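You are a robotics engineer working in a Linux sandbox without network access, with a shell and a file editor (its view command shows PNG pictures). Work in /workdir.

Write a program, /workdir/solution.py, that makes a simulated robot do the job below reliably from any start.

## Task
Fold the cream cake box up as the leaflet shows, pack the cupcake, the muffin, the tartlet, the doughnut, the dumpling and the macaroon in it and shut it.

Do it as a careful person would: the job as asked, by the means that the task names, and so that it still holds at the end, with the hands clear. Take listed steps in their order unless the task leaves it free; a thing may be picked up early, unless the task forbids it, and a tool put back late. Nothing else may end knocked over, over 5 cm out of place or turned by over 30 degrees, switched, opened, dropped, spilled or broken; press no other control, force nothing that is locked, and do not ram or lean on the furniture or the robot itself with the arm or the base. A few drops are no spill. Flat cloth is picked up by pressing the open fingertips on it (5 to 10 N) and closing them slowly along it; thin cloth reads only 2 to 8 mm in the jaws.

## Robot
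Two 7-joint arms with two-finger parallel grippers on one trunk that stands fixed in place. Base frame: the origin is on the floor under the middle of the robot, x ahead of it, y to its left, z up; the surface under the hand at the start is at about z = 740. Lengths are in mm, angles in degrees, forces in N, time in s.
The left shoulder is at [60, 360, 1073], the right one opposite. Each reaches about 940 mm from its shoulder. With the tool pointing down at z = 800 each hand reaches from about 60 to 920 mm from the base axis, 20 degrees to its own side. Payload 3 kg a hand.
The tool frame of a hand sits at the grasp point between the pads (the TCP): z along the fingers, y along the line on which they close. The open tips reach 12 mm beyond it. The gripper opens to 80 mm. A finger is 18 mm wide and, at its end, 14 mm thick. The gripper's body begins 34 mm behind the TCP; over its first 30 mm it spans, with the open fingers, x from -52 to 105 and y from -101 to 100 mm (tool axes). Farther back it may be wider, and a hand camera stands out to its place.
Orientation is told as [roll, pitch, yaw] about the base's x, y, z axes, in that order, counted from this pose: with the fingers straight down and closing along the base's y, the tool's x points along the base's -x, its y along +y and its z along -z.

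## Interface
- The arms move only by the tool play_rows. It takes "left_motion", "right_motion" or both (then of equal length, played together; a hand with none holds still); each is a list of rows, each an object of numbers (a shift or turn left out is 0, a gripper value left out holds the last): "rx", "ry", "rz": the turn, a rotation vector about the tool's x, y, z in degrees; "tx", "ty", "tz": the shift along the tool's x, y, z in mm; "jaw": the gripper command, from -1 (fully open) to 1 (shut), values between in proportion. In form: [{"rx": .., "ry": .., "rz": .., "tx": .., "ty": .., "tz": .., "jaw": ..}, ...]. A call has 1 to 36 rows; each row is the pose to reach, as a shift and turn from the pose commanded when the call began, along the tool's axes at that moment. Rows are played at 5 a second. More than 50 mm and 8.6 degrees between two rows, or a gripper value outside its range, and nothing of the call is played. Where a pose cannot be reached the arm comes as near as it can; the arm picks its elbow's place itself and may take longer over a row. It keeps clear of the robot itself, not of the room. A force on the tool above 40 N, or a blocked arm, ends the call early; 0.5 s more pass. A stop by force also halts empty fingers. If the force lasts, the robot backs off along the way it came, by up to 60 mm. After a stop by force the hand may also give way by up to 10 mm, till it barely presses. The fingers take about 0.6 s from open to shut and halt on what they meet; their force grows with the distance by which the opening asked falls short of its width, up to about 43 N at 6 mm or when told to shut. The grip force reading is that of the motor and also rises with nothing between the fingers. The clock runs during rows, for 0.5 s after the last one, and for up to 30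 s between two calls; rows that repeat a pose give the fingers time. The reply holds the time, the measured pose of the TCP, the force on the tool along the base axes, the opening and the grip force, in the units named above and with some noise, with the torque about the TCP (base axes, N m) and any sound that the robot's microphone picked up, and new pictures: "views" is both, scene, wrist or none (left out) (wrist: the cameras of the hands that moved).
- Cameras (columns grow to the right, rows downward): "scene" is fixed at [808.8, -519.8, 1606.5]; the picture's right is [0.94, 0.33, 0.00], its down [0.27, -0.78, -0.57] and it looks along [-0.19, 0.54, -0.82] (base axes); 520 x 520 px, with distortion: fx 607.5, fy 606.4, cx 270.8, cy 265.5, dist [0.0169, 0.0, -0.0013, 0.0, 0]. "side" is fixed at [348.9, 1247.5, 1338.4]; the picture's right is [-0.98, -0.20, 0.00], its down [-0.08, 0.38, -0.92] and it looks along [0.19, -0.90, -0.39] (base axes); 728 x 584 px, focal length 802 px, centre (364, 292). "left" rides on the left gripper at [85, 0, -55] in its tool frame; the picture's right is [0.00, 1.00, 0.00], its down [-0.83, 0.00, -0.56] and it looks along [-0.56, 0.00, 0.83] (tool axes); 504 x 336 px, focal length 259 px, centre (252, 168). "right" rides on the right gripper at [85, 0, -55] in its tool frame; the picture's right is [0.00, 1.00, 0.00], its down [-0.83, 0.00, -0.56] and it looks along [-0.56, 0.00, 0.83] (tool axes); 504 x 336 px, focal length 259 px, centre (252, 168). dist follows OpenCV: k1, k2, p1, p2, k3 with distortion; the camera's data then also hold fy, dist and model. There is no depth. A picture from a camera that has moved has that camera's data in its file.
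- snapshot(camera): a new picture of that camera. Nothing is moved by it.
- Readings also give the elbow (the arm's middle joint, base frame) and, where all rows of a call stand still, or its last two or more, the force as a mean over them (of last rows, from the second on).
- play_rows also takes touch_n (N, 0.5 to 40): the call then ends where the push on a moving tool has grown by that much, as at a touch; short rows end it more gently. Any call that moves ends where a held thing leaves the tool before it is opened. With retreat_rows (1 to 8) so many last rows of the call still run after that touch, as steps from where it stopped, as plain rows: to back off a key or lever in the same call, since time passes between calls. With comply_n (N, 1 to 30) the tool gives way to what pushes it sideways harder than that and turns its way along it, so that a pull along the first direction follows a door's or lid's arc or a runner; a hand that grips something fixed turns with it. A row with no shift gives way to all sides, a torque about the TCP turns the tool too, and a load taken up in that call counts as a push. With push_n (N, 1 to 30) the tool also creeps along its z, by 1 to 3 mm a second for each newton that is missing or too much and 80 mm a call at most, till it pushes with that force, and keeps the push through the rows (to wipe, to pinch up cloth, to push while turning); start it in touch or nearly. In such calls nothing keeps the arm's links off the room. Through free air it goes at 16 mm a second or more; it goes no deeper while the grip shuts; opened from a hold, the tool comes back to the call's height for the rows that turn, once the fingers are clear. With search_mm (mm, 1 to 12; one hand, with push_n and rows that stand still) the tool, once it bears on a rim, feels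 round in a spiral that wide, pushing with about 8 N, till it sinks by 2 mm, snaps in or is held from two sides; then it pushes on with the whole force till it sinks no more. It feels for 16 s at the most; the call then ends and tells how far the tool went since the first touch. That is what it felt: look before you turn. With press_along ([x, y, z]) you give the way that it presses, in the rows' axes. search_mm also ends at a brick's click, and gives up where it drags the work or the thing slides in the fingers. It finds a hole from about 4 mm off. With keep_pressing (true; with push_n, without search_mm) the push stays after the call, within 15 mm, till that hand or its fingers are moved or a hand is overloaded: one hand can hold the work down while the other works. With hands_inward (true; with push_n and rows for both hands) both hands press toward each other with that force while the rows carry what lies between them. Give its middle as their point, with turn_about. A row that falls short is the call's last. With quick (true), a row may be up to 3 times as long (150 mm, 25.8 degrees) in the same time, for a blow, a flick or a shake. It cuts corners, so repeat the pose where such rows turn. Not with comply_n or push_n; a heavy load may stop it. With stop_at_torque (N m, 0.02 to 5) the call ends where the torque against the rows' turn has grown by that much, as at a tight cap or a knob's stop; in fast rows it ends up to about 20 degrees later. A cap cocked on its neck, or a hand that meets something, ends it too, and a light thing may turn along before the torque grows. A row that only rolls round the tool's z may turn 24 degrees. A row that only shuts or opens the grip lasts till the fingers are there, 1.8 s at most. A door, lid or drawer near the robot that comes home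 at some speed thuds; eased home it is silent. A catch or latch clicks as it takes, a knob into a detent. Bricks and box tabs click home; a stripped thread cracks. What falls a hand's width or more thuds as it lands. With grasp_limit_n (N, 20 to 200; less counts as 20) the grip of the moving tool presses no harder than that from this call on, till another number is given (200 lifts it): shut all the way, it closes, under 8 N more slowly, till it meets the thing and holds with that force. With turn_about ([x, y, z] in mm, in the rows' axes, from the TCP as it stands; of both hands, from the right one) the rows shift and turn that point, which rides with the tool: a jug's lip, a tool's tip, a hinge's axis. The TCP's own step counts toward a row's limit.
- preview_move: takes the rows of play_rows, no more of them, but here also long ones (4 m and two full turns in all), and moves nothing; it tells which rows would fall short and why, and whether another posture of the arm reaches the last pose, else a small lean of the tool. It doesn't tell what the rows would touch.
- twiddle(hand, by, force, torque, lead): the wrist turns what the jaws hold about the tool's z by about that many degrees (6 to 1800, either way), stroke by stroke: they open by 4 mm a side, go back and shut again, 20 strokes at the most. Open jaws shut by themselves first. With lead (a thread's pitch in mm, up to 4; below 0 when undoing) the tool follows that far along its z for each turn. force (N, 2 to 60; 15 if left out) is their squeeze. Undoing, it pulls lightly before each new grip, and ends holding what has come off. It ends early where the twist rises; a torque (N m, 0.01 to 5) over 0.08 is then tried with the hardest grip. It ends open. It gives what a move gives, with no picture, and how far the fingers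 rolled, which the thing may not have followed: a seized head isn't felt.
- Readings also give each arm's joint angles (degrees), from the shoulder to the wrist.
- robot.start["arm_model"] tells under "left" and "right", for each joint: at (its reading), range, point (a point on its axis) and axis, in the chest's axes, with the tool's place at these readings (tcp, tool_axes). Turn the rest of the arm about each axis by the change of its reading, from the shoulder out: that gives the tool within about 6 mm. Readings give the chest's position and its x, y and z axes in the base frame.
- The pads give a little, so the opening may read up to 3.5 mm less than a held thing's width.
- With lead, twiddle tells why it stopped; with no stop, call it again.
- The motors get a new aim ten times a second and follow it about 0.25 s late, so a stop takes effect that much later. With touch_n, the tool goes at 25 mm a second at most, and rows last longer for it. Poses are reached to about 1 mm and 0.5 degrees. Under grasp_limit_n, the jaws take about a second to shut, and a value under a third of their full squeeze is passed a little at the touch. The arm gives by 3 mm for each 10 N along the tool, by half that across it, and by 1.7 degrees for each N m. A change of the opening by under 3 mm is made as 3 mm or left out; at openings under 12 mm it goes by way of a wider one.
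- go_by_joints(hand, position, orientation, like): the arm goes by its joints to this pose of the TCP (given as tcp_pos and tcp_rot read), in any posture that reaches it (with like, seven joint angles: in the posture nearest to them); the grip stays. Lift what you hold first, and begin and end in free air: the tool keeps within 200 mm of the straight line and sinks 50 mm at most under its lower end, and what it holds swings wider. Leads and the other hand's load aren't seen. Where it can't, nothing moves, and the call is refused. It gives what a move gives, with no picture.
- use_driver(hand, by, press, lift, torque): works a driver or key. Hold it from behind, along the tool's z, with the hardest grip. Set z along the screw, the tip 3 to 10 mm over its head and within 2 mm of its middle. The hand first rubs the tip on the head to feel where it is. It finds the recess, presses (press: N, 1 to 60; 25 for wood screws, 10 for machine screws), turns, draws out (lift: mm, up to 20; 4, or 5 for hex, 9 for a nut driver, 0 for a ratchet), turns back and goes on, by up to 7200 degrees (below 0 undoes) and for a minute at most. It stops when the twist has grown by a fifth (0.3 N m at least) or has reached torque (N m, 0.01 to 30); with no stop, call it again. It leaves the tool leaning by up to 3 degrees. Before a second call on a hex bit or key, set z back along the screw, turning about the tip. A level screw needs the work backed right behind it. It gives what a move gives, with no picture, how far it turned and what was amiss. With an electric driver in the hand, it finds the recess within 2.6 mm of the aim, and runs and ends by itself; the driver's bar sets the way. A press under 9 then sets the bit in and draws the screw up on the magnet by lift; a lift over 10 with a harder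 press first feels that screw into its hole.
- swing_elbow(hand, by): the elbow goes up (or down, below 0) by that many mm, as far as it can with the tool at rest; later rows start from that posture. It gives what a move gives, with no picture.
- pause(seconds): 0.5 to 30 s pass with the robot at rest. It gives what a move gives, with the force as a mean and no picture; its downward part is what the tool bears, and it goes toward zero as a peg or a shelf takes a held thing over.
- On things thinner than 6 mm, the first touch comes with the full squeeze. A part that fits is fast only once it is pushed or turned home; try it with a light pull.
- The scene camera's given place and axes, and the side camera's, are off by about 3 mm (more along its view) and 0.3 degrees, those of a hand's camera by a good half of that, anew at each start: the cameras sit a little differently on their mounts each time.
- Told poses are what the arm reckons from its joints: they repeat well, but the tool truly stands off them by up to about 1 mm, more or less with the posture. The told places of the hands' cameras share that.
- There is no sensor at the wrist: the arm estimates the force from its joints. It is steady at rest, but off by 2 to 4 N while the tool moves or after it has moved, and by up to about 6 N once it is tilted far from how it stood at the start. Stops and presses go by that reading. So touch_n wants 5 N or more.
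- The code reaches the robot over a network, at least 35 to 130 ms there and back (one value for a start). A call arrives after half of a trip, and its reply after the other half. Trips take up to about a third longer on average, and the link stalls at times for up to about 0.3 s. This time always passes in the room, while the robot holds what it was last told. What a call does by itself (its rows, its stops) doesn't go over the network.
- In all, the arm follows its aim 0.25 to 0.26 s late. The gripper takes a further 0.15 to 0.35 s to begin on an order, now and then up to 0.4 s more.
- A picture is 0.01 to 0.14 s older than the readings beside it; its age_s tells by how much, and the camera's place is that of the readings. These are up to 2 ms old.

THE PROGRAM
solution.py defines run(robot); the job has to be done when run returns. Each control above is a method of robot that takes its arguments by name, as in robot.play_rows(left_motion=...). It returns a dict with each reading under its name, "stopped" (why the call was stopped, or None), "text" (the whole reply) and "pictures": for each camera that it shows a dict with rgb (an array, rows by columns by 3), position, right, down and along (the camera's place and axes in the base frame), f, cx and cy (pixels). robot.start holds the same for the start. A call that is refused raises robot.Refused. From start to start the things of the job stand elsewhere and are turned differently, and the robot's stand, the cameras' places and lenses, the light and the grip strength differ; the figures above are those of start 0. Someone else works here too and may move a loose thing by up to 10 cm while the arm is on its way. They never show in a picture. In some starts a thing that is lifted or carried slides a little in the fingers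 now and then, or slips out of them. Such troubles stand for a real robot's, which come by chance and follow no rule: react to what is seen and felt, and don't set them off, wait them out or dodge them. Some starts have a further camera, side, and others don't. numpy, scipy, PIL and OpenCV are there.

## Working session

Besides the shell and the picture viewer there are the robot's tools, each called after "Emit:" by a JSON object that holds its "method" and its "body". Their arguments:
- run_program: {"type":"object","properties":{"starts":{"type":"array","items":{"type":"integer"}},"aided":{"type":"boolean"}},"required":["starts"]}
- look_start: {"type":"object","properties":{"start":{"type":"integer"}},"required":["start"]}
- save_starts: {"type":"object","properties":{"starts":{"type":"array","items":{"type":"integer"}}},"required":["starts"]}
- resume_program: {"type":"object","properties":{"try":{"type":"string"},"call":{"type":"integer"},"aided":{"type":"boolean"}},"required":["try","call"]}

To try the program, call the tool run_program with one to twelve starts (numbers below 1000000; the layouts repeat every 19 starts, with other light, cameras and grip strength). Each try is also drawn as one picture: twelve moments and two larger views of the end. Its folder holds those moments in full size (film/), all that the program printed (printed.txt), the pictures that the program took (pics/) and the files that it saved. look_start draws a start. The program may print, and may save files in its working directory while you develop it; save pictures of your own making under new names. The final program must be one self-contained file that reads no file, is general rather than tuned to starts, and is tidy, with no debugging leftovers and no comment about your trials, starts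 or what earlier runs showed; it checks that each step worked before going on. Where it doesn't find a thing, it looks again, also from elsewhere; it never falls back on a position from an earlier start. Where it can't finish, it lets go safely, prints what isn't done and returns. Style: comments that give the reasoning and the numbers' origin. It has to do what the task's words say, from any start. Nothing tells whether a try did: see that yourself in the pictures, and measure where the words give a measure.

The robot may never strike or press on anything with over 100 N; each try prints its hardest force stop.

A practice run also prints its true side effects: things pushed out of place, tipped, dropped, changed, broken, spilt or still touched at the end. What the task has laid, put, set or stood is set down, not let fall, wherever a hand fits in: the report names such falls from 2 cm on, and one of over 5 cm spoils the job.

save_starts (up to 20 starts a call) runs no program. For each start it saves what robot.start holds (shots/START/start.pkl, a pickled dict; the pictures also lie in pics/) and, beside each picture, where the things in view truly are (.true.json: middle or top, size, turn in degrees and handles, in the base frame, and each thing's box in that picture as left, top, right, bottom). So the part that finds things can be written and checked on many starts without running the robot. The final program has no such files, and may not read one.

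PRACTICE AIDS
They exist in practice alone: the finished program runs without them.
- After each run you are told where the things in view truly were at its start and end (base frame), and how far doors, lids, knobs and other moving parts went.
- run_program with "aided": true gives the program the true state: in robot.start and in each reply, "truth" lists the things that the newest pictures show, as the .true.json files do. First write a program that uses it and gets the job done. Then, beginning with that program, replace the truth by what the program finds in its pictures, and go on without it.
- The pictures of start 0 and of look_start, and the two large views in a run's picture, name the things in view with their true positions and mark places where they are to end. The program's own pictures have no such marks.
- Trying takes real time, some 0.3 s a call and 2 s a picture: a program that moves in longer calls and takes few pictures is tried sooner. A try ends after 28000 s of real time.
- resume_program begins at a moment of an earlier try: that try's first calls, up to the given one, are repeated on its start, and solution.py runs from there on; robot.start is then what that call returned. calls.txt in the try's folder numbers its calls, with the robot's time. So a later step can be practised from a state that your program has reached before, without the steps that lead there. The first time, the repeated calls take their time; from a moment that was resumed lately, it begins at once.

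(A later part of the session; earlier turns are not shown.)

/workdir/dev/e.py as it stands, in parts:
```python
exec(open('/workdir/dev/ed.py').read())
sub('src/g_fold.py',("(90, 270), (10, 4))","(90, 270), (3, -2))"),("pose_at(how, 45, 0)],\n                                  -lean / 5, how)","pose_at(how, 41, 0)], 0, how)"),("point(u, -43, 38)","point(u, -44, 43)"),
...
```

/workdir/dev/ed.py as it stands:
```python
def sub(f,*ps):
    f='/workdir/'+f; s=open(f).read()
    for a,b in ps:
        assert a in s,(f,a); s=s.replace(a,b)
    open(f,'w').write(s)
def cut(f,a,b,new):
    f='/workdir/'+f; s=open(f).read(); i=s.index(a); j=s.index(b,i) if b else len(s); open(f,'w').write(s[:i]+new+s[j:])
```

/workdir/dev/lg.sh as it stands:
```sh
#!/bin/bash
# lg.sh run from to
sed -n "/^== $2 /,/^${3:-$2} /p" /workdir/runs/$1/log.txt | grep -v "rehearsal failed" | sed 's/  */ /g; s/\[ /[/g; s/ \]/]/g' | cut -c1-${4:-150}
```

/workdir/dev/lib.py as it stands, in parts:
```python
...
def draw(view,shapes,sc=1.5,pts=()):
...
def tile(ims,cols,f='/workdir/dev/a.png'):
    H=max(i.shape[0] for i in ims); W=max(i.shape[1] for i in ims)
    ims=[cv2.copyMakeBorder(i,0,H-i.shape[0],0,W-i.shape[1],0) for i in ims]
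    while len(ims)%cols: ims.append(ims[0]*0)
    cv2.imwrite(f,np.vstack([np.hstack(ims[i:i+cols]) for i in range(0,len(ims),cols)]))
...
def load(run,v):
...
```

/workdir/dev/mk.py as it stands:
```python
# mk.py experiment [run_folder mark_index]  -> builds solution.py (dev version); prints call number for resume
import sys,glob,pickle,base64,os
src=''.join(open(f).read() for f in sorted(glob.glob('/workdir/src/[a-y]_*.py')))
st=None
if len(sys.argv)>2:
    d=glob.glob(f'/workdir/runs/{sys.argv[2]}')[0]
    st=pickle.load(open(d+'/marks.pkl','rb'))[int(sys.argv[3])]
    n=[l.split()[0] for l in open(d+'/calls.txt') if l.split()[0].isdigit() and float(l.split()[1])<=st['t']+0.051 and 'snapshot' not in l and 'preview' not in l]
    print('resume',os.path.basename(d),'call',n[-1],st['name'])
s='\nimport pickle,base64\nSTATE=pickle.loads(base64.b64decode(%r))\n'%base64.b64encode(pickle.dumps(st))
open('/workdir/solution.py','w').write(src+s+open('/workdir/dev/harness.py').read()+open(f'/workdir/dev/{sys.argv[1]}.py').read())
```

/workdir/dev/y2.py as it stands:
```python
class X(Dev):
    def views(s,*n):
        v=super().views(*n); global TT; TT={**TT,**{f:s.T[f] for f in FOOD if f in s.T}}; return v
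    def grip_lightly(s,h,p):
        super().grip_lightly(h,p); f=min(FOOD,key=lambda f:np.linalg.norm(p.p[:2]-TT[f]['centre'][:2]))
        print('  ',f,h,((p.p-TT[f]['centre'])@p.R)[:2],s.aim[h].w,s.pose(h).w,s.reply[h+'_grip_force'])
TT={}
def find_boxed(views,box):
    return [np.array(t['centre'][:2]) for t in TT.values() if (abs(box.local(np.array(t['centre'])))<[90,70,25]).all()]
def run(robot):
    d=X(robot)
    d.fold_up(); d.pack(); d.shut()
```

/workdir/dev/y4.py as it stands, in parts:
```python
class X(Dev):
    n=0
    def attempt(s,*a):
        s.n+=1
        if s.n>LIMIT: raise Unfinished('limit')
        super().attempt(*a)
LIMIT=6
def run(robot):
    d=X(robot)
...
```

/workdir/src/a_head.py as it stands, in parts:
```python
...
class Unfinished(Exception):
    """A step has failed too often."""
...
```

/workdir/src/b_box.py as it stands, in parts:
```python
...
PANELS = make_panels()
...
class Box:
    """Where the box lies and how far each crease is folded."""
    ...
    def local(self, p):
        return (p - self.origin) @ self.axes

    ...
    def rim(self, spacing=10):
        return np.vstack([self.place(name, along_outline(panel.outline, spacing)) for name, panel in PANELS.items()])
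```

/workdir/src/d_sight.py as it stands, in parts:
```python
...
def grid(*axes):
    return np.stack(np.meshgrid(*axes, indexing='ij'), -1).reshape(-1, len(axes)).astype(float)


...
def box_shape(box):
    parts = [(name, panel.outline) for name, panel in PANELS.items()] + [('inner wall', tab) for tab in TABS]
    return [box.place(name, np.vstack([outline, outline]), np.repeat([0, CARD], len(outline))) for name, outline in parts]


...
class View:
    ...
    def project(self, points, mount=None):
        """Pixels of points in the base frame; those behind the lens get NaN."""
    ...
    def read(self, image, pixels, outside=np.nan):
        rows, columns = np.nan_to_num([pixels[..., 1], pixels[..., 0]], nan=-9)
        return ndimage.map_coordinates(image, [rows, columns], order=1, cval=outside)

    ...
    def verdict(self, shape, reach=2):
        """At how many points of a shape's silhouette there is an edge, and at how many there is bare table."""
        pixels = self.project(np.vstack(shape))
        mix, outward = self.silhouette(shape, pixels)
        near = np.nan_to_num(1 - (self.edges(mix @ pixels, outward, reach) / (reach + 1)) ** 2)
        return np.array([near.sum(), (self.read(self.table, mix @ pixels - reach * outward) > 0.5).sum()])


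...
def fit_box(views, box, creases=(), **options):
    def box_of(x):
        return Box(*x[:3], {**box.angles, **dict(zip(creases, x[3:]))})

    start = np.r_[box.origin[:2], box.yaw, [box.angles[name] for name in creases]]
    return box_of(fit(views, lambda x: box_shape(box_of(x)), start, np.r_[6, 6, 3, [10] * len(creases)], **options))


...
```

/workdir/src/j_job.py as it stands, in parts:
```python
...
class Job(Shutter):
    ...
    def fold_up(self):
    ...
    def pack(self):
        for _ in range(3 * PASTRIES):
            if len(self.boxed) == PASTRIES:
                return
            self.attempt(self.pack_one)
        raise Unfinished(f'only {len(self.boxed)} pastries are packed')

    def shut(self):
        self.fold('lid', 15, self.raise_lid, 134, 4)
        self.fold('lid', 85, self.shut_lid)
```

Emit:
{"method": "resume_program", "body": {"try": "098_start4", "call": 397, "aided": true}}

```text
start 4: the program ran to its end; ended at 889 s after 131 calls; force stops 0; side effects: none; picture: runs/099_start4/film.png
truly, at the start (base frame, mm): cream cake box middle [584.0, 150.0, 741.0], turned 0.0 degrees; cupcake middle [466.0, -120.0, 754.0], turned 124.0 degrees; cream cake box inside top [584.0, 152.0, 743.0], turned 0.0 degrees; muffin middle [565.0, -83.0, 755.0], turned 15.0 degrees; tartlet middle [477.0, -211.0, 752.0], turned -88.0 degrees; doughnut middle [648.0, -83.0, 754.0], turned 21.0 degrees; dumpling middle [593.0, -291.0, 755.0], turned -113.0 degrees; macaroon middle [612.0, -189.0, 755.0], turned -29.0 degrees; cream cake box left side middle [463.0, 151.0, 741.0], turned to 0.0 degrees (shut 90.0, open 0.0); cream cake box back wall middle [584.0, 249.0, 741.0], turned to -0.0 degrees (shut 90.0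, open 0.0); cream cake box left back ear middle [464.0, 249.0, 741.0], turned to 0.0 degrees (shut 90.0, open 0.0); cream cake box front wall middle [583.0, 52.0, 741.0], turned to -0.0 degrees (shut 90.0, open 0.0); cream cake box left front ear middle [463.0, 51.0, 741.0], turned to -0.0 degrees (shut 90.0, open 0.0); cream cake box wall top middle [583.0, 27.0, 741.0], turned to -0.0 degrees (shut 90.0, open 0.0); cream cake box right side middle [704.0, 150.0, 741.0], turned to 0.0 degrees (shut 90.0, open 0.0); cream cake box inner wall middle [583.0, 3.0, 741.0], turned to 0.0 degrees (shut 90.0, open 0.0)
truly, at the end (base frame, mm): cream cake box middle [550.0, 164.0, 741.0], turned -3.0 degrees; cupcake middle [466.0, -120.0, 754.0], turned 124.0 degrees; cream cake box inside top [550.0, 165.0, 743.0], turned -3.0 degrees; muffin middle [565.0, -83.0, 755.0], turned 15.0 degrees; tartlet middle [477.0, -211.0, 752.0], turned -88.0 degrees; doughnut middle [648.0, -83.0, 754.0], turned 21.0 degrees; dumpling middle [593.0, -291.0, 755.0], turned -113.0 degrees; macaroon middle [612.0, -189.0, 755.0], turned -29.0 degrees; cream cake box lid flap middle [562.0, 383.0, 877.0], turned to 48.8 degrees (shut 90.0, open 0.0); cream cake box lid middle [559.0, 329.0, 814.0], turned to 4.1 degrees (shut 90.0, open 0.0); cream cake box left lid wing middle [464.0, 326.0, 828.0], turned to 89.5 degrees (shut 90.0, open 0.0); cream cake box right lid wing middle [653.0, 315.0, 828.0], turned to 90.5 degrees (shut 90.0, open 0.0); cream cake box wall top middle [546.0, 90.0, 785.0], turned to 82.9 degrees (shut 90.0, open 0.0); cream cake box front wall middle [546.0, 87.0, 763.0], turned to 89.3 degrees (shut 90.0, open 0.0); cream cake box inner wall middle [546.0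, 94.0, 764.0], turned to 96.0 degrees (shut 90.0, open 0.0); cream cake box back wall middle [555.0, 257.0, 754.0], turned to 36.4 degrees (shut 90.0, open 0.0)
truly, parts that move: cream cake box left side turns from 90 (shut) to 0 (open) degrees: 0 at the start, 0 to 90.1 on the way, 88.9 at the end; cream cake box back wall turns from 90 (shut) to 0 (open) degrees: -0 at the start, -0 to 36.4 on the way, 36.4 at the end; cream cake box left back ear turns from 90 (shut) to 0 (open) degrees: 0 at the start, 0 to 80.9 on the way, 80.7 at the end; cream cake box front wall turns from 90 (shut) to 0 (open) degrees: -0 at the start, -0 to 89.4 on the way, 89.3 at the end; cream cake box left front ear turns from 90 (shut) to 0 (open) degrees: -0 at the start, -0 to 89.9 on the way, 89.5 at the end; cream cake box wall top turns from 90 (shut) to 0 (open) degrees: -0 at the start, -0 to 85.9 on the way, 82.9 at the end; cream cake box right side turns from 90 (shut) to 0 (open) degrees: 0 at the start, 0 to 90.3 on the way, 88.8 at the end; cream cake box inner wall turns from 90 (shut) to 0 (open) degrees: 0 at the start, 0 to 96.1 on the way, 96 at the end
0 fold_on_lid LLW t681 v2: LLW=90
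1 fold_on_lid RLW t722 v4: BW=9
2 fold_on_lid RLW t767 v6: BW=3 RLW=39
3 fold_on_lid RLW t806 v8: RLW=90
4 fold_on_lid LF t848 v10: LF=49
5 raise_lid  t889 v12: BW=34 lid=7
```

```bash
cd /workdir && dev/lg.sh 099_start4 5 5 160; python3 dev/mk.py y2 099_start4 5; python3 - <<'E'
exec(open('/workdir/dev/lib.py').read())
s,V,T=load('099_start4',12)
tile([draw(v,[],1.0) for v in V],3)
E
```

```text
== 5 raise_lid 
 r 860.0 [0.1 -75.6 61.4] e [1.7 1. 7.3] F [-0.2 -1.5 16.5] w 0.0 16.2 | oF [-2.4 -0.3 1.5]
 r 861.1 [-0.1 -76.3 61.2] e [2.5 1.5 11.4] F [0.4 0. 24.6] w 0.0 16.2 | oF [-2.3 -0.3 1.6]
 confirm v11 [-1. -1.3] -0.1 POSE ERR [-1.1 -1.8 -0.2] tilt 1
 PAIR ('left', 90, 45) [0. 315. 74.] hold ('right', 90, -40) (0, -74) 0.2 s cpu
 l 864.1 [-0.8 314.8 19.3] e [-0.8 0.7 -0.1] F [-2. -1.4 0.5] w 0.0 23.3 | oF [0.2 0.3 24.5]
 l 866.2 [-0.3 274.1 20.] e [-0.3 -0. 0.6] F [-2.3 0.8 0.5] w 0.0 23.7 | oF [-0.1 -1.1 24.9]
5 raise_lid t889 v12: BW=34 lid=7 real 271
resume 099_start4 call 525 raise_lid 
```

View /workdir/dev/a.png

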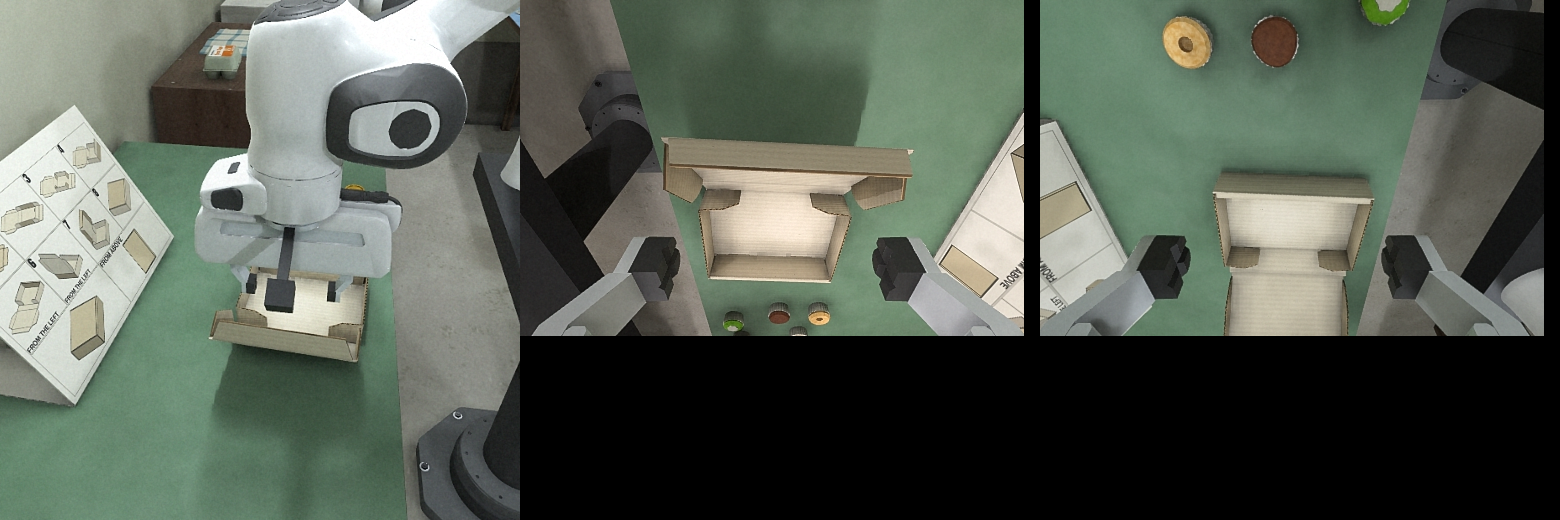

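```bash
cd /workdir && python3 - <<'E'
exec(open('/workdir/dev/ed.py').read())
sub('dev/y2.py',("    d.fold_up(); d.pack(); d.shut()","    try: d.pack(); d.shut()\n    except Unfinished as e: print(e)"),("    def grip_lightly","    n=0\n    def attempt(s,*a):\n        s.n+=1\n        if s.n>8: raise Unfinished('limit')\n        super().attempt(*a)\n    def grip_lightly"))
E
python3 dev/mk.py y2 099_start4 5
```

```text
resume 099_start4 call 525 raise_lid 
```

Emit:
{"method": "resume_program", "body": {"try": "099_start4", "call": 525, "aided": true}}

```text
start 4: the program ran to its end; ended at 1227 s after 246 calls; force stops 0; side effects: order cake was dropped, not set down; muffin was let fall 8 cm into its place; picture: runs/100_start4/film.png
truly, at the start (base frame, mm): cream cake box middle [584.0, 150.0, 741.0], turned 0.0 degrees; cupcake middle [466.0, -120.0, 754.0], turned 124.0 degrees; cream cake box inside top [584.0, 152.0, 743.0], turned 0.0 degrees; muffin middle [565.0, -83.0, 755.0], turned 15.0 degrees; tartlet middle [477.0, -211.0, 752.0], turned -88.0 degrees; doughnut middle [648.0, -83.0, 754.0], turned 21.0 degrees; dumpling middle [593.0, -291.0, 755.0], turned -113.0 degrees; macaroon middle [612.0, -189.0, 755.0], turned -29.0 degrees; cream cake box left side middle [463.0, 151.0, 741.0], turned to 0.0 degrees (shut 90.0, open 0.0); cream cake box back wall middle [584.0, 249.0, 741.0], turned to -0.0 degrees (shut 90.0, open 0.0); cream cake box left back ear middle [464.0, 249.0, 741.0], turned to 0.0 degrees (shut 90.0, open 0.0); cream cake box front wall middle [583.0, 52.0, 741.0], turned to -0.0 degrees (shut 90.0, open 0.0); cream cake box left front ear middle [463.0, 51.0, 741.0], turned to -0.0 degrees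 (shut 90.0, open 0.0); cream cake box wall top middle [583.0, 27.0, 741.0], turned to -0.0 degrees (shut 90.0, open 0.0); cream cake box right side middle [704.0, 150.0, 741.0], turned to 0.0 degrees (shut 90.0, open 0.0); cream cake box inner wall middle [583.0, 3.0, 741.0], turned to 0.0 degrees (shut 90.0, open 0.0)
truly, at the end (base frame, mm): cream cake box middle [550.0, 163.0, 741.0], turned -3.0 degrees; cupcake middle [497.0, 197.0, 757.0], turned 124.0 degrees; cream cake box inside top [550.0, 164.0, 743.0], turned -3.0 degrees; muffin middle [551.0, 195.0, 758.0], turned 14.0 degrees; tartlet middle [601.0, 138.0, 755.0], turned -88.0 degrees; doughnut middle [604.0, 191.0, 757.0], turned 20.0 degrees; dumpling middle [494.0, 146.0, 758.0], turned -113.0 degrees; macaroon middle [547.0, 142.0, 758.0], turned -29.0 degrees; cream cake box lid flap middle [558.0, 315.0, 921.0], turned to 48.7 degrees (shut 90.0, open 0.0); cream cake box lid middle [557.0, 295.0, 839.0], turned to 21.2 degrees (shut 90.0, open 0.0); cream cake box left lid wing middle [462.0, 287.0, 848.0], turned to 89.5 degrees (shut 90.0, open 0.0); cream cake box right lid wing middle [650.0, 276.0, 848.0], turned to 90.5 degrees (shut 90.0, open 0.0); cream cake box wall top middle [546.0, 89.0, 785.0], turned to 82.9 degrees (shut 90.0, open 0.0); cream cake box front wall middle [546.0, 86.0, 763.0], turned to 89.4 degrees (shut 90.0, open 0.0); cream cake box inner wall middle [546.0, 93.0, 764.0], turned to 96.0 degrees (shut 90.0, open 0.0); cream cake box back wall middle [555.0, 254.0, 757.0], turned to 46.7 degrees (shut 90.0, open 0.0)
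truly, parts that move: cream cake box left side turns from 90 (shut) to 0 (open) degrees: 0 at the start, 0 to 90.1 on the way, 88.8 at the end; cream cake box back wall turns from 90 (shut) to 0 (open) degrees: -0 at the start, -0 to 46.7 on the way, 46.7 at the end; cream cake box left back ear turns from 90 (shut) to 0 (open) degrees: 0 at the start, 0 to 85.3 on the way, 85.3 at the end; cream cake box front wall turns from 90 (shut) to 0 (open) degrees: -0 at the start, -0 to 89.4 on the way, 89.4 at the end; cream cake box left front ear turns from 90 (shut) to 0 (open) degrees: -0 at the start, -0 to 89.8 on the way, 89.5 at the end; cream cake box wall top turns from 90 (shut) to 0 (open) degrees: -0 at the start, -0 to 82.9 on the way, 82.9 at the end; cream cake box right side turns from 90 (shut) to 0 (open) degrees: 0 at the start, 0 to 90.3 on the way, 88.7 at the end; cream cake box inner wall turns from 90 (shut) to 0 (open) degrees: 0 at the start, 0 to 96.1 on the way, 96 at the end
   muffin right [2.  0.5] 42.4 41.9 1.1
Setback: the box has been moved
0 pack_one  t928 v5:  food 5+1 ANG ERR {'LF': (45, 48.8)}
   muffin left [0. 0.] 42.4 42.2 0.6
1 pack_one  t974 v10:  food 5+1 ANG ERR {'LF': (43, 48.7)}
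   doughnut right [-0.1  1.1] 42.4 41.9 1.2
2 pack_one  t1019 v15:  food 4+2 ANG ERR {'LF': (42, 48.7)}
   cupcake right [ 1.7 -0.4] 42.4 41.6 0.9
3 pack_one  t1065 v20:  food 3+3 ANG ERR {'LF': (41, 48.7)}
   macaroon right [1.7 0.3] 43.7 44.2 1.6
4 pack_one  t1103 v25:  food 2+4 ANG ERR {'LF': (40, 48.7)}
   tartlet right [0.8 0. ] 43.7 43.9 1.4
5 pack_one  t1143 v30:  food 1+5 ANG ERR {'LF': (40, 48.7)}
   dumpling right [ 2.4 -0.8] 43.7 41.9 1.4
6 pack_one  t1183 v35: LF=37 food 0+6 ANG ERR {'LF': (37, 48.7)}
7 raise_lid  t1227 v37: BW=43 lid=25 LF=44 food 0+6 ANG ERR {'LF': (44, 48.7)}
limit
```

```bash
cd /workdir; python3 - <<'E'
exec(open('/workdir/dev/lib.py').read())
ims=[]
for v in (1,2,3,4,14,34):
    s,V,T=load('100_start4',v)
    b=fit_box(V,s.box)
    print(v,[ (x.name,x.verdict(box_shape(b),3)) for x in V],np.linalg.norm(b.rim()-s.box.rim(),axis=1).max())
    ims.append(draw(V[-1],[box_shape(b)] if v>3 else [],1.0))
tile(ims,3)
E
sed -i 's/s.n>8/s.n>1/' dev/y2.py; python3 dev/mk.py y2 100_start4 7
```

```text
1 [('scene', array([228.4,   1. ])), ('right', array([137.9,   0. ]))] 0.4722011382738667
2 [('scene', array([222.5,   0. ])), ('right', array([134.1,   0. ]))] 0.4396577995962435
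3 [('right', array([0., 0.]))] 0.0
4 [('scene', array([179.,   0.])), ('right', array([70.7, 45. ]))] 1.818555752520003
14 [('scene', array([196.1,   0. ])), ('right', array([0., 0.]))] 0.4489295135462755
34 [('scene', array([211.3,   0. ])), ('right', array([102.8,   1. ]))] 0.8160695131587768
resume 100_start4 call 768 raise_lid 
```

View /workdir/dev/a.png

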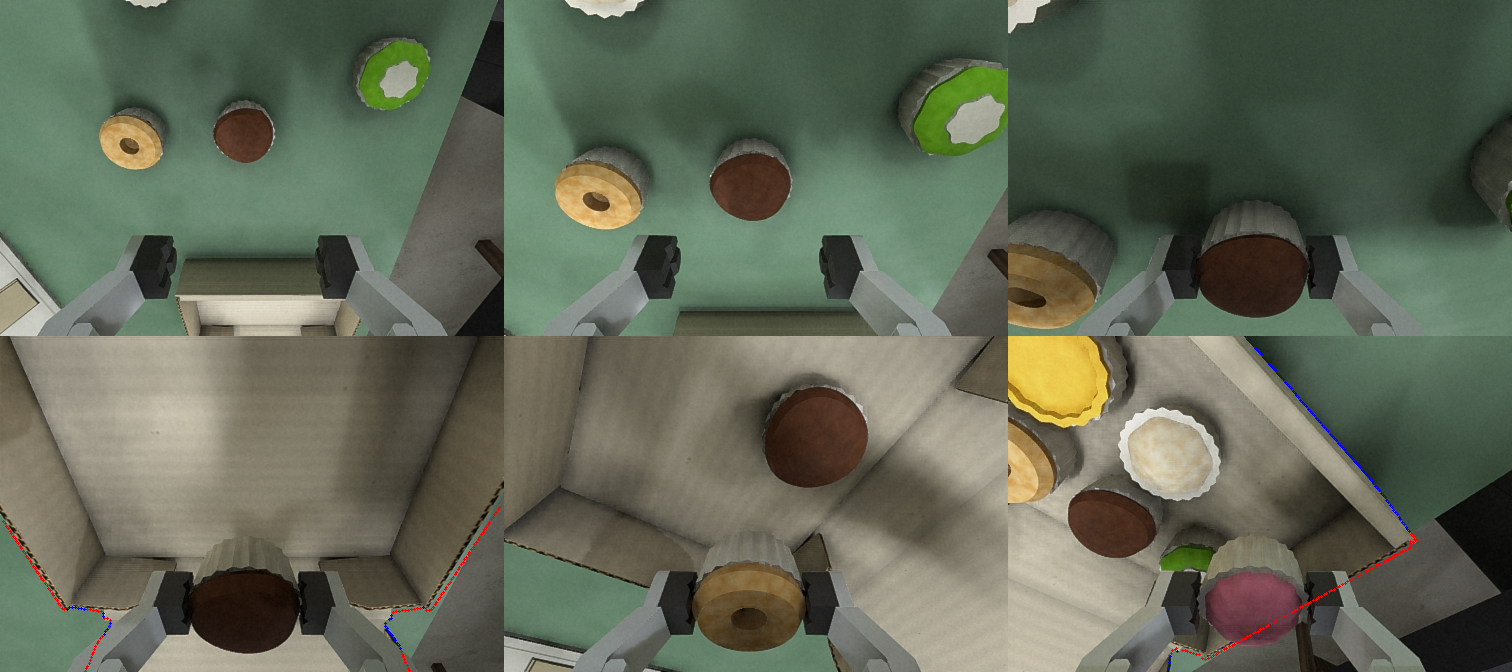

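```bash
cd /workdir && python3 - <<'E'
exec(open('/workdir/dev/lib.py').read())
acc={}
for f in glob.glob('/workdir/runs/09[0-9]_*/v*.pkl')+glob.glob('/workdir/runs/100_*/v*.pkl'):
    T=pickle.load(open(f,'rb'))['T']
    if 'cream cake box' not in T: continue
    b=T['cream cake box']; B=Box(*b['centre'][:2],b['yaw'])
    for k,t in T.items():
        if k in PANELS: acc.setdefault((k,round(t['now']/3)*3),[]).append(np.r_[B.local(np.array(t['centre'])),t.get('size',[0,0,0])])
for k in sorted(acc):
    if k[1] in (0,90) and len(acc[k])>3: print(k,len(acc[k]),np.median(acc[k],0))
print(T['cream cake box'],T['muffin'])
E
```

```text
('back wall', 0) 64 [-0.2 98.1  1.   0.   0.   0. ]
('front wall', 0) 67 [  0.  -98.1   2.    0.    0.    0. ]
('front wall', 90) 88 [  0.  -77.1  23.    0.    0.    0. ]
('inner wall', 0) 68 [   0.  -147.2    2.     0.     0.     0. ]
('inner wall', 90) 11 [ -0.4 -70.   24.    0.    0.    0. ]
('left back ear', 0) 20 [-120.5   97.     2.     0.     0.     0. ]
('left front ear', 0) 17 [-119.3 -100.9    2.     0.     0.     0. ]
('left front ear', 90) 45 [-72.3 -73.7  24.    0.    0.    0. ]
('left lid wing', 0) 63 [-110.6  194.1    2.     0.     0.     0. ]
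('left lid wing', 90) 34 [-94.4 157.3  88.    0.    0.    0. ]
('left side', 0) 14 [-121.    -0.5    1.     0.     0.     0. ]
('left side', 90) 33 [-99.1  -0.2  23.    0.    0.    0. ]
('lid', 0) 90 [ -0.  191.3   2.    0.    0.    0. ]
('lid flap', 0) 80 [ -0.1 280.    2.    0.    0.    0. ]
('right back ear', 0) 18 [116.2  97.8  13.5   0.    0.    0. ]
('right front ear', 0) 28 [ 117.1 -100.3   13.     0.     0.     0. ]
('right front ear', 90) 46 [ 72.  -74.3  24.    0.    0.    0. ]
('right lid wing', 0) 44 [110.3 194.1   2.    0.    0.    0. ]
('right lid wing', 90) 30 [ 95.  156.2  88.    0.    0.    0. ]
('right side', 0) 5 [120.6   0.4   2.    0.    0.    0. ]
('right side', 90) 29 [99.2 -0.8 23.   0.   0.   0. ]
('wall top', 0) 73 [  -0.1 -123.1    2.     0.     0.     0. ]
('wall top', 90) 11 [ -0.5 -74.   45.    0.    0.    0. ]
{'name': 'cream cake box', 'centre': [550.0, 164.0, 741.0], 'size': [198.0, 153.0, 3.0], 'yaw': -3.0, 'tilt': 0, 'foot_top_z': [740.0, 743.0]} {'name': 'muffin', 'centre': [554.0, 179.0, 758.0], 'size': [46.0, 46.0, 30.0], 'yaw': 15.0, 'tilt': 0, 'foot_top_z': [743.0, 773.0]}
```

Emit:
{"method": "resume_program", "body": {"try": "100_start4", "call": 768, "aided": true}}

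```text
start 4: the program ran to its end; ended at 1250 s after 14 calls; force stops 1, the hardest at 40 N; side effects: order box back is still touched; order box lid is still touched; order box flap is still touched; order cake was dropped, not set down; muffin was let fall 8 cm into its place; picture: runs/101_start4/film.png
truly, at the start (base frame, mm): cream cake box middle [584.0, 150.0, 741.0], turned 0.0 degrees; cupcake middle [466.0, -120.0, 754.0], turned 124.0 degrees; cream cake box inside top [584.0, 152.0, 743.0], turned 0.0 degrees; muffin middle [565.0, -83.0, 755.0], turned 15.0 degrees; tartlet middle [477.0, -211.0, 752.0], turned -88.0 degrees; doughnut middle [648.0, -83.0, 754.0], turned 21.0 degrees; dumpling middle [593.0, -291.0, 755.0], turned -113.0 degrees; macaroon middle [612.0, -189.0, 755.0], turned -29.0 degrees; cream cake box left side middle [463.0, 151.0, 741.0], turned to 0.0 degrees (shut 90.0, open 0.0); cream cake box back wall middle [584.0, 249.0, 741.0], turned to -0.0 degrees (shut 90.0, open 0.0); cream cake box left back ear middle [464.0, 249.0, 741.0], turned to 0.0 degrees (shut 90.0, open 0.0); cream cake box front wall middle [583.0, 52.0, 741.0], turned to -0.0 degrees (shut 90.0, open 0.0); cream cake box left front ear middle [463.0, 51.0, 741.0], turned to -0.0 degrees (shut 90.0, open 0.0); cream cake box wall top middle [583.0, 27.0, 741.0], turned to -0.0 degrees (shut 90.0, open 0.0); cream cake box right side middle [704.0, 150.0, 741.0], turned to 0.0 degrees (shut 90.0, open 0.0); cream cake box inner wall middle [583.0, 3.0, 741.0], turned to 0.0 degrees (shut 90.0, open 0.0)
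truly, at the end (base frame, mm): cream cake box middle [550.0, 164.0, 741.0], turned -3.0 degrees; cupcake middle [497.0, 198.0, 757.0], turned 124.0 degrees; cream cake box inside top [550.0, 165.0, 743.0], turned -3.0 degrees; muffin middle [551.0, 196.0, 758.0], turned 14.0 degrees; tartlet middle [601.0, 139.0, 755.0], turned -88.0 degrees; doughnut middle [604.0, 192.0, 757.0], turned 20.0 degrees; dumpling middle [494.0, 146.0, 758.0], turned -114.0 degrees; macaroon middle [548.0, 143.0, 758.0], turned -29.0 degrees; cream cake box lid flap middle [546.0, 102.0, 797.0], turned to 95.1 degrees (shut 90.0, open 0.0); cream cake box wall top middle [546.0, 90.0, 785.0], turned to 83.2 degrees (shut 90.0, open 0.0); cream cake box inner wall middle [546.0, 94.0, 764.0], turned to 95.7 degrees (shut 90.0, open 0.0); cream cake box front wall middle [546.0, 87.0, 763.0], turned to 89.3 degrees (shut 90.0, open 0.0); cream cake box back wall middle [555.0, 242.0, 763.0], turned to 85.9 degrees (shut 90.0, open 0.0); cream cake box lid middle [551.0, 173.0, 799.0], turned to 82.2 degrees (shut 90.0, open 0.0); cream cake box left front ear middle [474.0, 95.0, 764.0], turned to 89.5 degrees (shut 90.0, open 0.0); cream cake box left back ear middle [479.0, 242.0, 763.0], turned to 89.2 degrees (shut 90.0, open 0.0)
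truly, parts that move: cream cake box left side turns from 90 (shut) to 0 (open) degrees: 0 at the start, 0 to 88.9 on the way, 88.8 at the end; cream cake box back wall turns from 90 (shut) to 0 (open) degrees: -0 at the start, -0 to 90.6 on the way, 85.9 at the end; cream cake box left back ear turns from 90 (shut) to 0 (open) degrees: 0 at the start, 0 to 90.1 on the way, 89.2 at the end; cream cake box front wall turns from 90 (shut) to 0 (open) degrees: -0 at the start, -0 to 90.6 on the way, 89.3 at the end; cream cake box left front ear turns from 90 (shut) to 0 (open) degrees: -0 at the start, -0 to 90.3 on the way, 89.5 at the end; cream cake box wall top turns from 90 (shut) to 0 (open) degrees: -0 at the start, -0 to 83.2 on the way, 83.2 at the end; cream cake box right side turns from 90 (shut) to 0 (open) degrees: 0 at the start, 0 to 88.8 on the way, 88.7 at the end; cream cake box inner wall turns from 90 (shut) to 0 (open) degrees: 0 at the start, 0 to 96 on the way, 95.7 at the end
Setback: stopped in row 4 (left hand): the force on the tool passed its limit at 40 N (the readings are from after the stop); the commanded pose is now the measured one
Looking again: the hands bar each other
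Looking again: the hands bar each other
Looking again: the hands bar each other
the work cannot be seen
```

```bash
cd /workdir && cat runs/101_start4/log.txt | sed 's/  */ /g' | cut -c1-230; cat dev/x20.py; ls runs/101_start4/film runs/101_start4/pics; cat runs/078*/printed.txt | cut -c1-220
```

```text
== 0 shut_lid 
 r 1235.3 [ 0.2 -109.9 43.2] e [ 0.2 -0.4 0.6] F [-1.4 -3. 1.3] w 70.0 0.0 | oF [-1.2 -1. -0.1]
 confirm v1 [-0.4 0.6] -0.3 ANG ERR {'LF': (44, 48.7)}
 r 1236.7 [ 0. -93.6 42.9] e [ 0. -0.2 0.3] F [ 0.3 -2.2 0.4] w 70.0 0.0 | oF [-1. -1.4 -0.4]
 r 1241.9 [ -0.6 -133. 43.2] e [-0.6 0.4 0.6] F [ 0.7 -1.2 -1.9] w 70.0 0.0 | oF [-1.4 -0.6 2.7]
 r 1248.0 [ 0.3 -80.1 58.5] e [ 0.3 -3.4 -1.8] F [-0.4 -9. -3.7] w 0.0 23.9 | oF [-5.2 5. 11.9]
 r 1249.1 [ 0.8 -74.7 59.3] e [ 0.8 -4.1 -1. ] F [-2.1 -9.8 -0.5] w 0.0 23.2 | oF [-4.3 3.7 11.4]
 TXT ['stopped in row 4 (left hand): the force on the tool passed its limit at 40 N (the readings are from after the stop); the commanded pose is now the measured on
def astride(box,flip):
    slope=180-box.angles['back wall']-box.angles['lid']; roll=min(36,slope+14)
    c,s=cos_sin(roll); ev=box.heading(90)
    across,down=s*UP-c*ev,-s*ev-c*UP
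    R=np.column_stack([np.cross(flip*across,down),flip*across,down])
    spot=box.place('lid',[(0,119.7+62)],-FINGER/2*abs(cos_sin(slope-roll)[1]))[0]
    return Pose(spot-TIP*down-(32+FINGER/2)*across,R,64)
def run(robot):
    d=Dev(robot); d.cams=('side',); d.see('right'); d.quiet=True; ev=d.box.heading(90)
    S=lambda b,l,bite,along=0: scoop(d.box.bent({'back wall':b,'lid':l}),'lid',along,45,bite)
    d.move('left',[S(85,35,20),S(70,30,20),S(50,25,20),S(40,20,20)],30); d.debug('left'); d.box=d.box.bent({'back wall':52})
    Q=lambda b,l,flip: astride(d.box.bent({'back wall':b,'lid':l}),flip)
    strokes=[Option('left',[shifted(Q(52,26,f),70*ev),Q(70,40,f),Q(90,74,f)],0,(f,)) for f in(1,-1)]
    h,poses,_,(f,)=d.set_up(strokes,{'back wall':88,'lid':25},lambda a,b:0,[d.holder])
    R=upright(d.box.yaw+90,-40); stop=Pose(d.box.point(0,-79,39)-R@[-HALF_FINGER,0,TIP],R,70)
    d.let_go(); d.move('right',[shifted(stop,-20*ev+25*UP),shifted(stop,-12*ev),shifted(stop,-12*ev),stop],10)
    d.move(h,[shifted(Q(52,26,f),45*ev),Q(65,35,f),Q(80,40,f),Q(90,42,f),Q(90,50,f),Q(90,57,f)],12); d.debug('right'); d.mark('half')
    d.move('right',[shifted(d.aim['right'],-40*ev)],20); d.debug('right')
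    assert d.box.origin[1]>110
    b0=d.box
    d.move(h,[Q(90,l,f) for l in(66,70,75)],6); d.debug('right'); d.mark('ajar')
    R=upright(d.box.yaw+90,-10)
    horn=lambda v: Pose(d.box.point(0,v,50)-R@[-HALF_FINGER,0,TIP],R,0)
    d.move('right',[horn(-110)],20); d.move('right',[horn(-80)],4); d.debug('right'); d.move('right',[horn(-66)],3); d.debug('right')
    def gap():
        a,b=d.pose('left'),d.pose('right')
        return ((a.p+a.R@[0,-f*a.w/2,TIP])-(b.p+b.R@[-HALF_FINGER,0,TIP]))@ev
    for _ in range(3):
        g=gap(); print('gap',g,d.force('left')@d.box.axes)
        if g<144.5: break
        d.move('right',[shifted(d.aim['right'],(g-143.3)*ev)],3); d.debug('right')
    d.box=b0; W=[Q(90,l,f) for l in(80,85,88,93,95)]
    for w in W[:3]: d.move(h,[w],3); d.debug('right'); print(d.force('left')@d.box.axes)
    d.move('right',[shifted(d.aim['right'],-60*ev)._replace(R=upright(d.box.yaw+90,-25))],15); d.debug('right'); d.mark('tucked')
    d.move(h,W[3:],2); d.debug('right'); print(d.force('left')@d.box.axes); d.wait(5)
    d.move(h,[shifted(d.aim[h],UP*60+20*ev)],5); d.debug('right'); d.mark('shut')
    for _ in range(3): d.wait(15); d.debug('right')
runs/101_start4/film:
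00_888s.png
01_938s.png
02_938s.png
03_989s.png
04_1041s.png
05_1098s.png
06_1098s.png
07_1159s.png
08_1222s.png
09_1235s.png
10_1235s.png
11_1250s.png

runs/101_start4/pics:
841_scene.json
841_scene.png
842_right.json
842_right.png
   SEE right {} [[577.0, 121.0, 747.0], 0.0, 4] 10
 [None, 18.7, 44.9, 88.3, 93.3] F [0.8 0.9 2.8] w 0.0 29.8 box [577. 121.] 0.0
  PAIR ('left', 0, 0) [-1] hold ('right', 90, -40) (-20, -73) 0.1 s
 [90.6, 55.1, 44.9, None, None] F [-1.2 -3.   2.7] w 69.8 0.0 box [578. 119.] 0.0
# half 631.6 real 28
 [90.6, 54.4, 44.9, None, None] F [0.3 0.5 0.2] w 69.8 0.1 box [577. 118.] 0.0
 [90.6, 72.8, 44.9, None, 93.3] F [0.  0.3 0.3] w 69.8 0.1 box [578. 114.] 0.0
# ajar 634.1 real 34
 [89.4, 71.3, 62.1, None, 93.3] F [-0.6 -7.   0.4] w 0.0 33.0 box [578. 113.] 0.0
 [90.0, 67.7, 86.5, None, 93.3] F [ 1.1 -8.1 -3. ] w 0.0 33.3 box [578. 113.] 0.0
gap 153.6562002512925 [-3.7  7.1 13.6]
 [90.6, 67.8, 107.5, None, 93.3] F [-1.5 -7.   1.2] w 0.0 33.4 box [578. 114.] 0.0
gap 142.45579543762375 [-2.9  6.4 11.7]
 [89.7, 75.9, 111.9, None, 93.3] F [-0.4 -6.4  1.2] w 0.0 32.8 box [578. 114.] 0.0
[-1.4  2.8  8.5]
 [89.1, 79.3, 109.8, None, None] F [-1.1 -8.9  1. ] w 0.0 33.1 box [578. 115.] 0.0
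[-4.6  7.7 13.7]
 [88.8, 80.9, 108.9, None, 93.3] F [ -1.1 -10.5   1.5] w 0.0 33.1 box [578. 115.] 0.0
[-4.6  8.8 18.6]
 [88.6, 88.5, 90.6, None, 93.3] F [0.3 1.5 0.5] w 0.0 33.3 box [578. 113.] 0.0
# tucked 645.4 real 57
 [89.0, 93.7, 86.3, None, None] F [0.5 1.7 0.7] w 0.0 33.1 box [578. 113.] 0.0
[-0.8  1.3  7.1]
 [88.6, 94.1, 85.8, None, None] F [0.4 1.2 0.7] w 0.0 32.9 box [578. 113.] 0.0
# shut 655.3 real 71
 [88.6, 94.1, 85.8, None, None] F [0.4 1.2 0.8] w 0.0 33.4 box [578. 113.] 0.0
 [88.6, 94.1, 85.8, None, None] F [0.4 1.2 0.7] w 0.0 32.8 box [578. 113.] 0.0
 [88.6, 94.1, 85.8, None, None] F [0.4 1.2 0.8] w 0.0 33.8 box [578. 113.] 0.0
```

View /workdir/runs/101_start4/film.png

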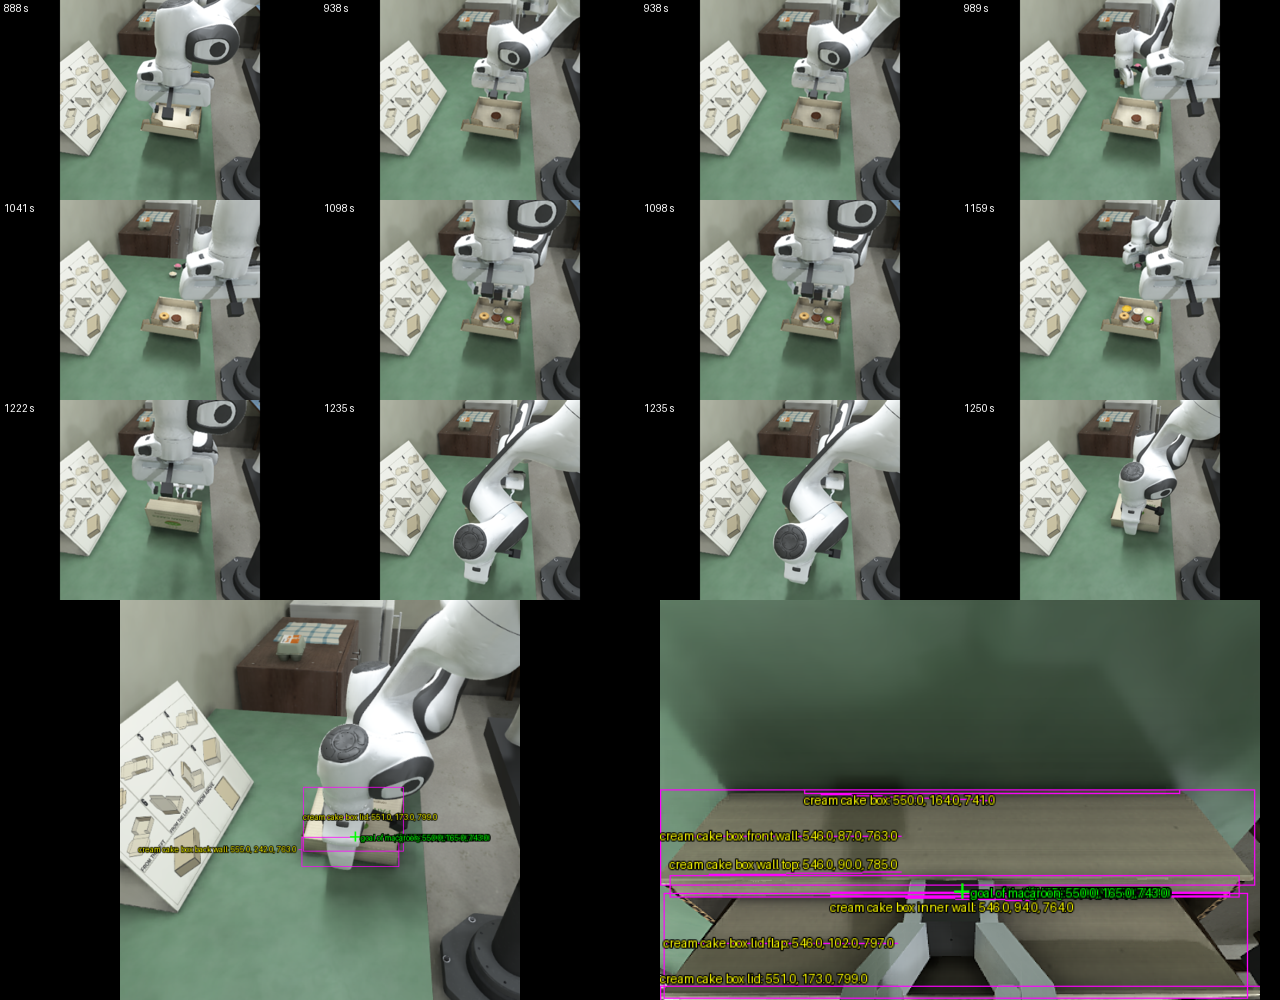

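```bash
cd /workdir; python3 - <<'E'
exec(open('/workdir/dev/lib.py').read())
ims=[]
for v in (25,35):
    s,V,T=load('100_start4',v)
    for x in V:
        G=grid(np.arange(90,-90,-.5),np.arange(-110,110,.5),[25])[:,[1,0,2]]
        px=x.project(G@s.box.axes.T+s.box.origin).reshape(360,440,2).astype(np.float32)
        ims.append(cv2.remap(np.ascontiguousarray(np.asarray(x.picture['rgb'])[...,::-1]),px,None,cv2.INTER_CUBIC))
for v in (23,24,22):
    s,V,T=load('100_start4',v); ims.append(draw(V[-1],[],1.0)[:,32:472])
tile(ims,3)
E
```

```text
(no output)
```

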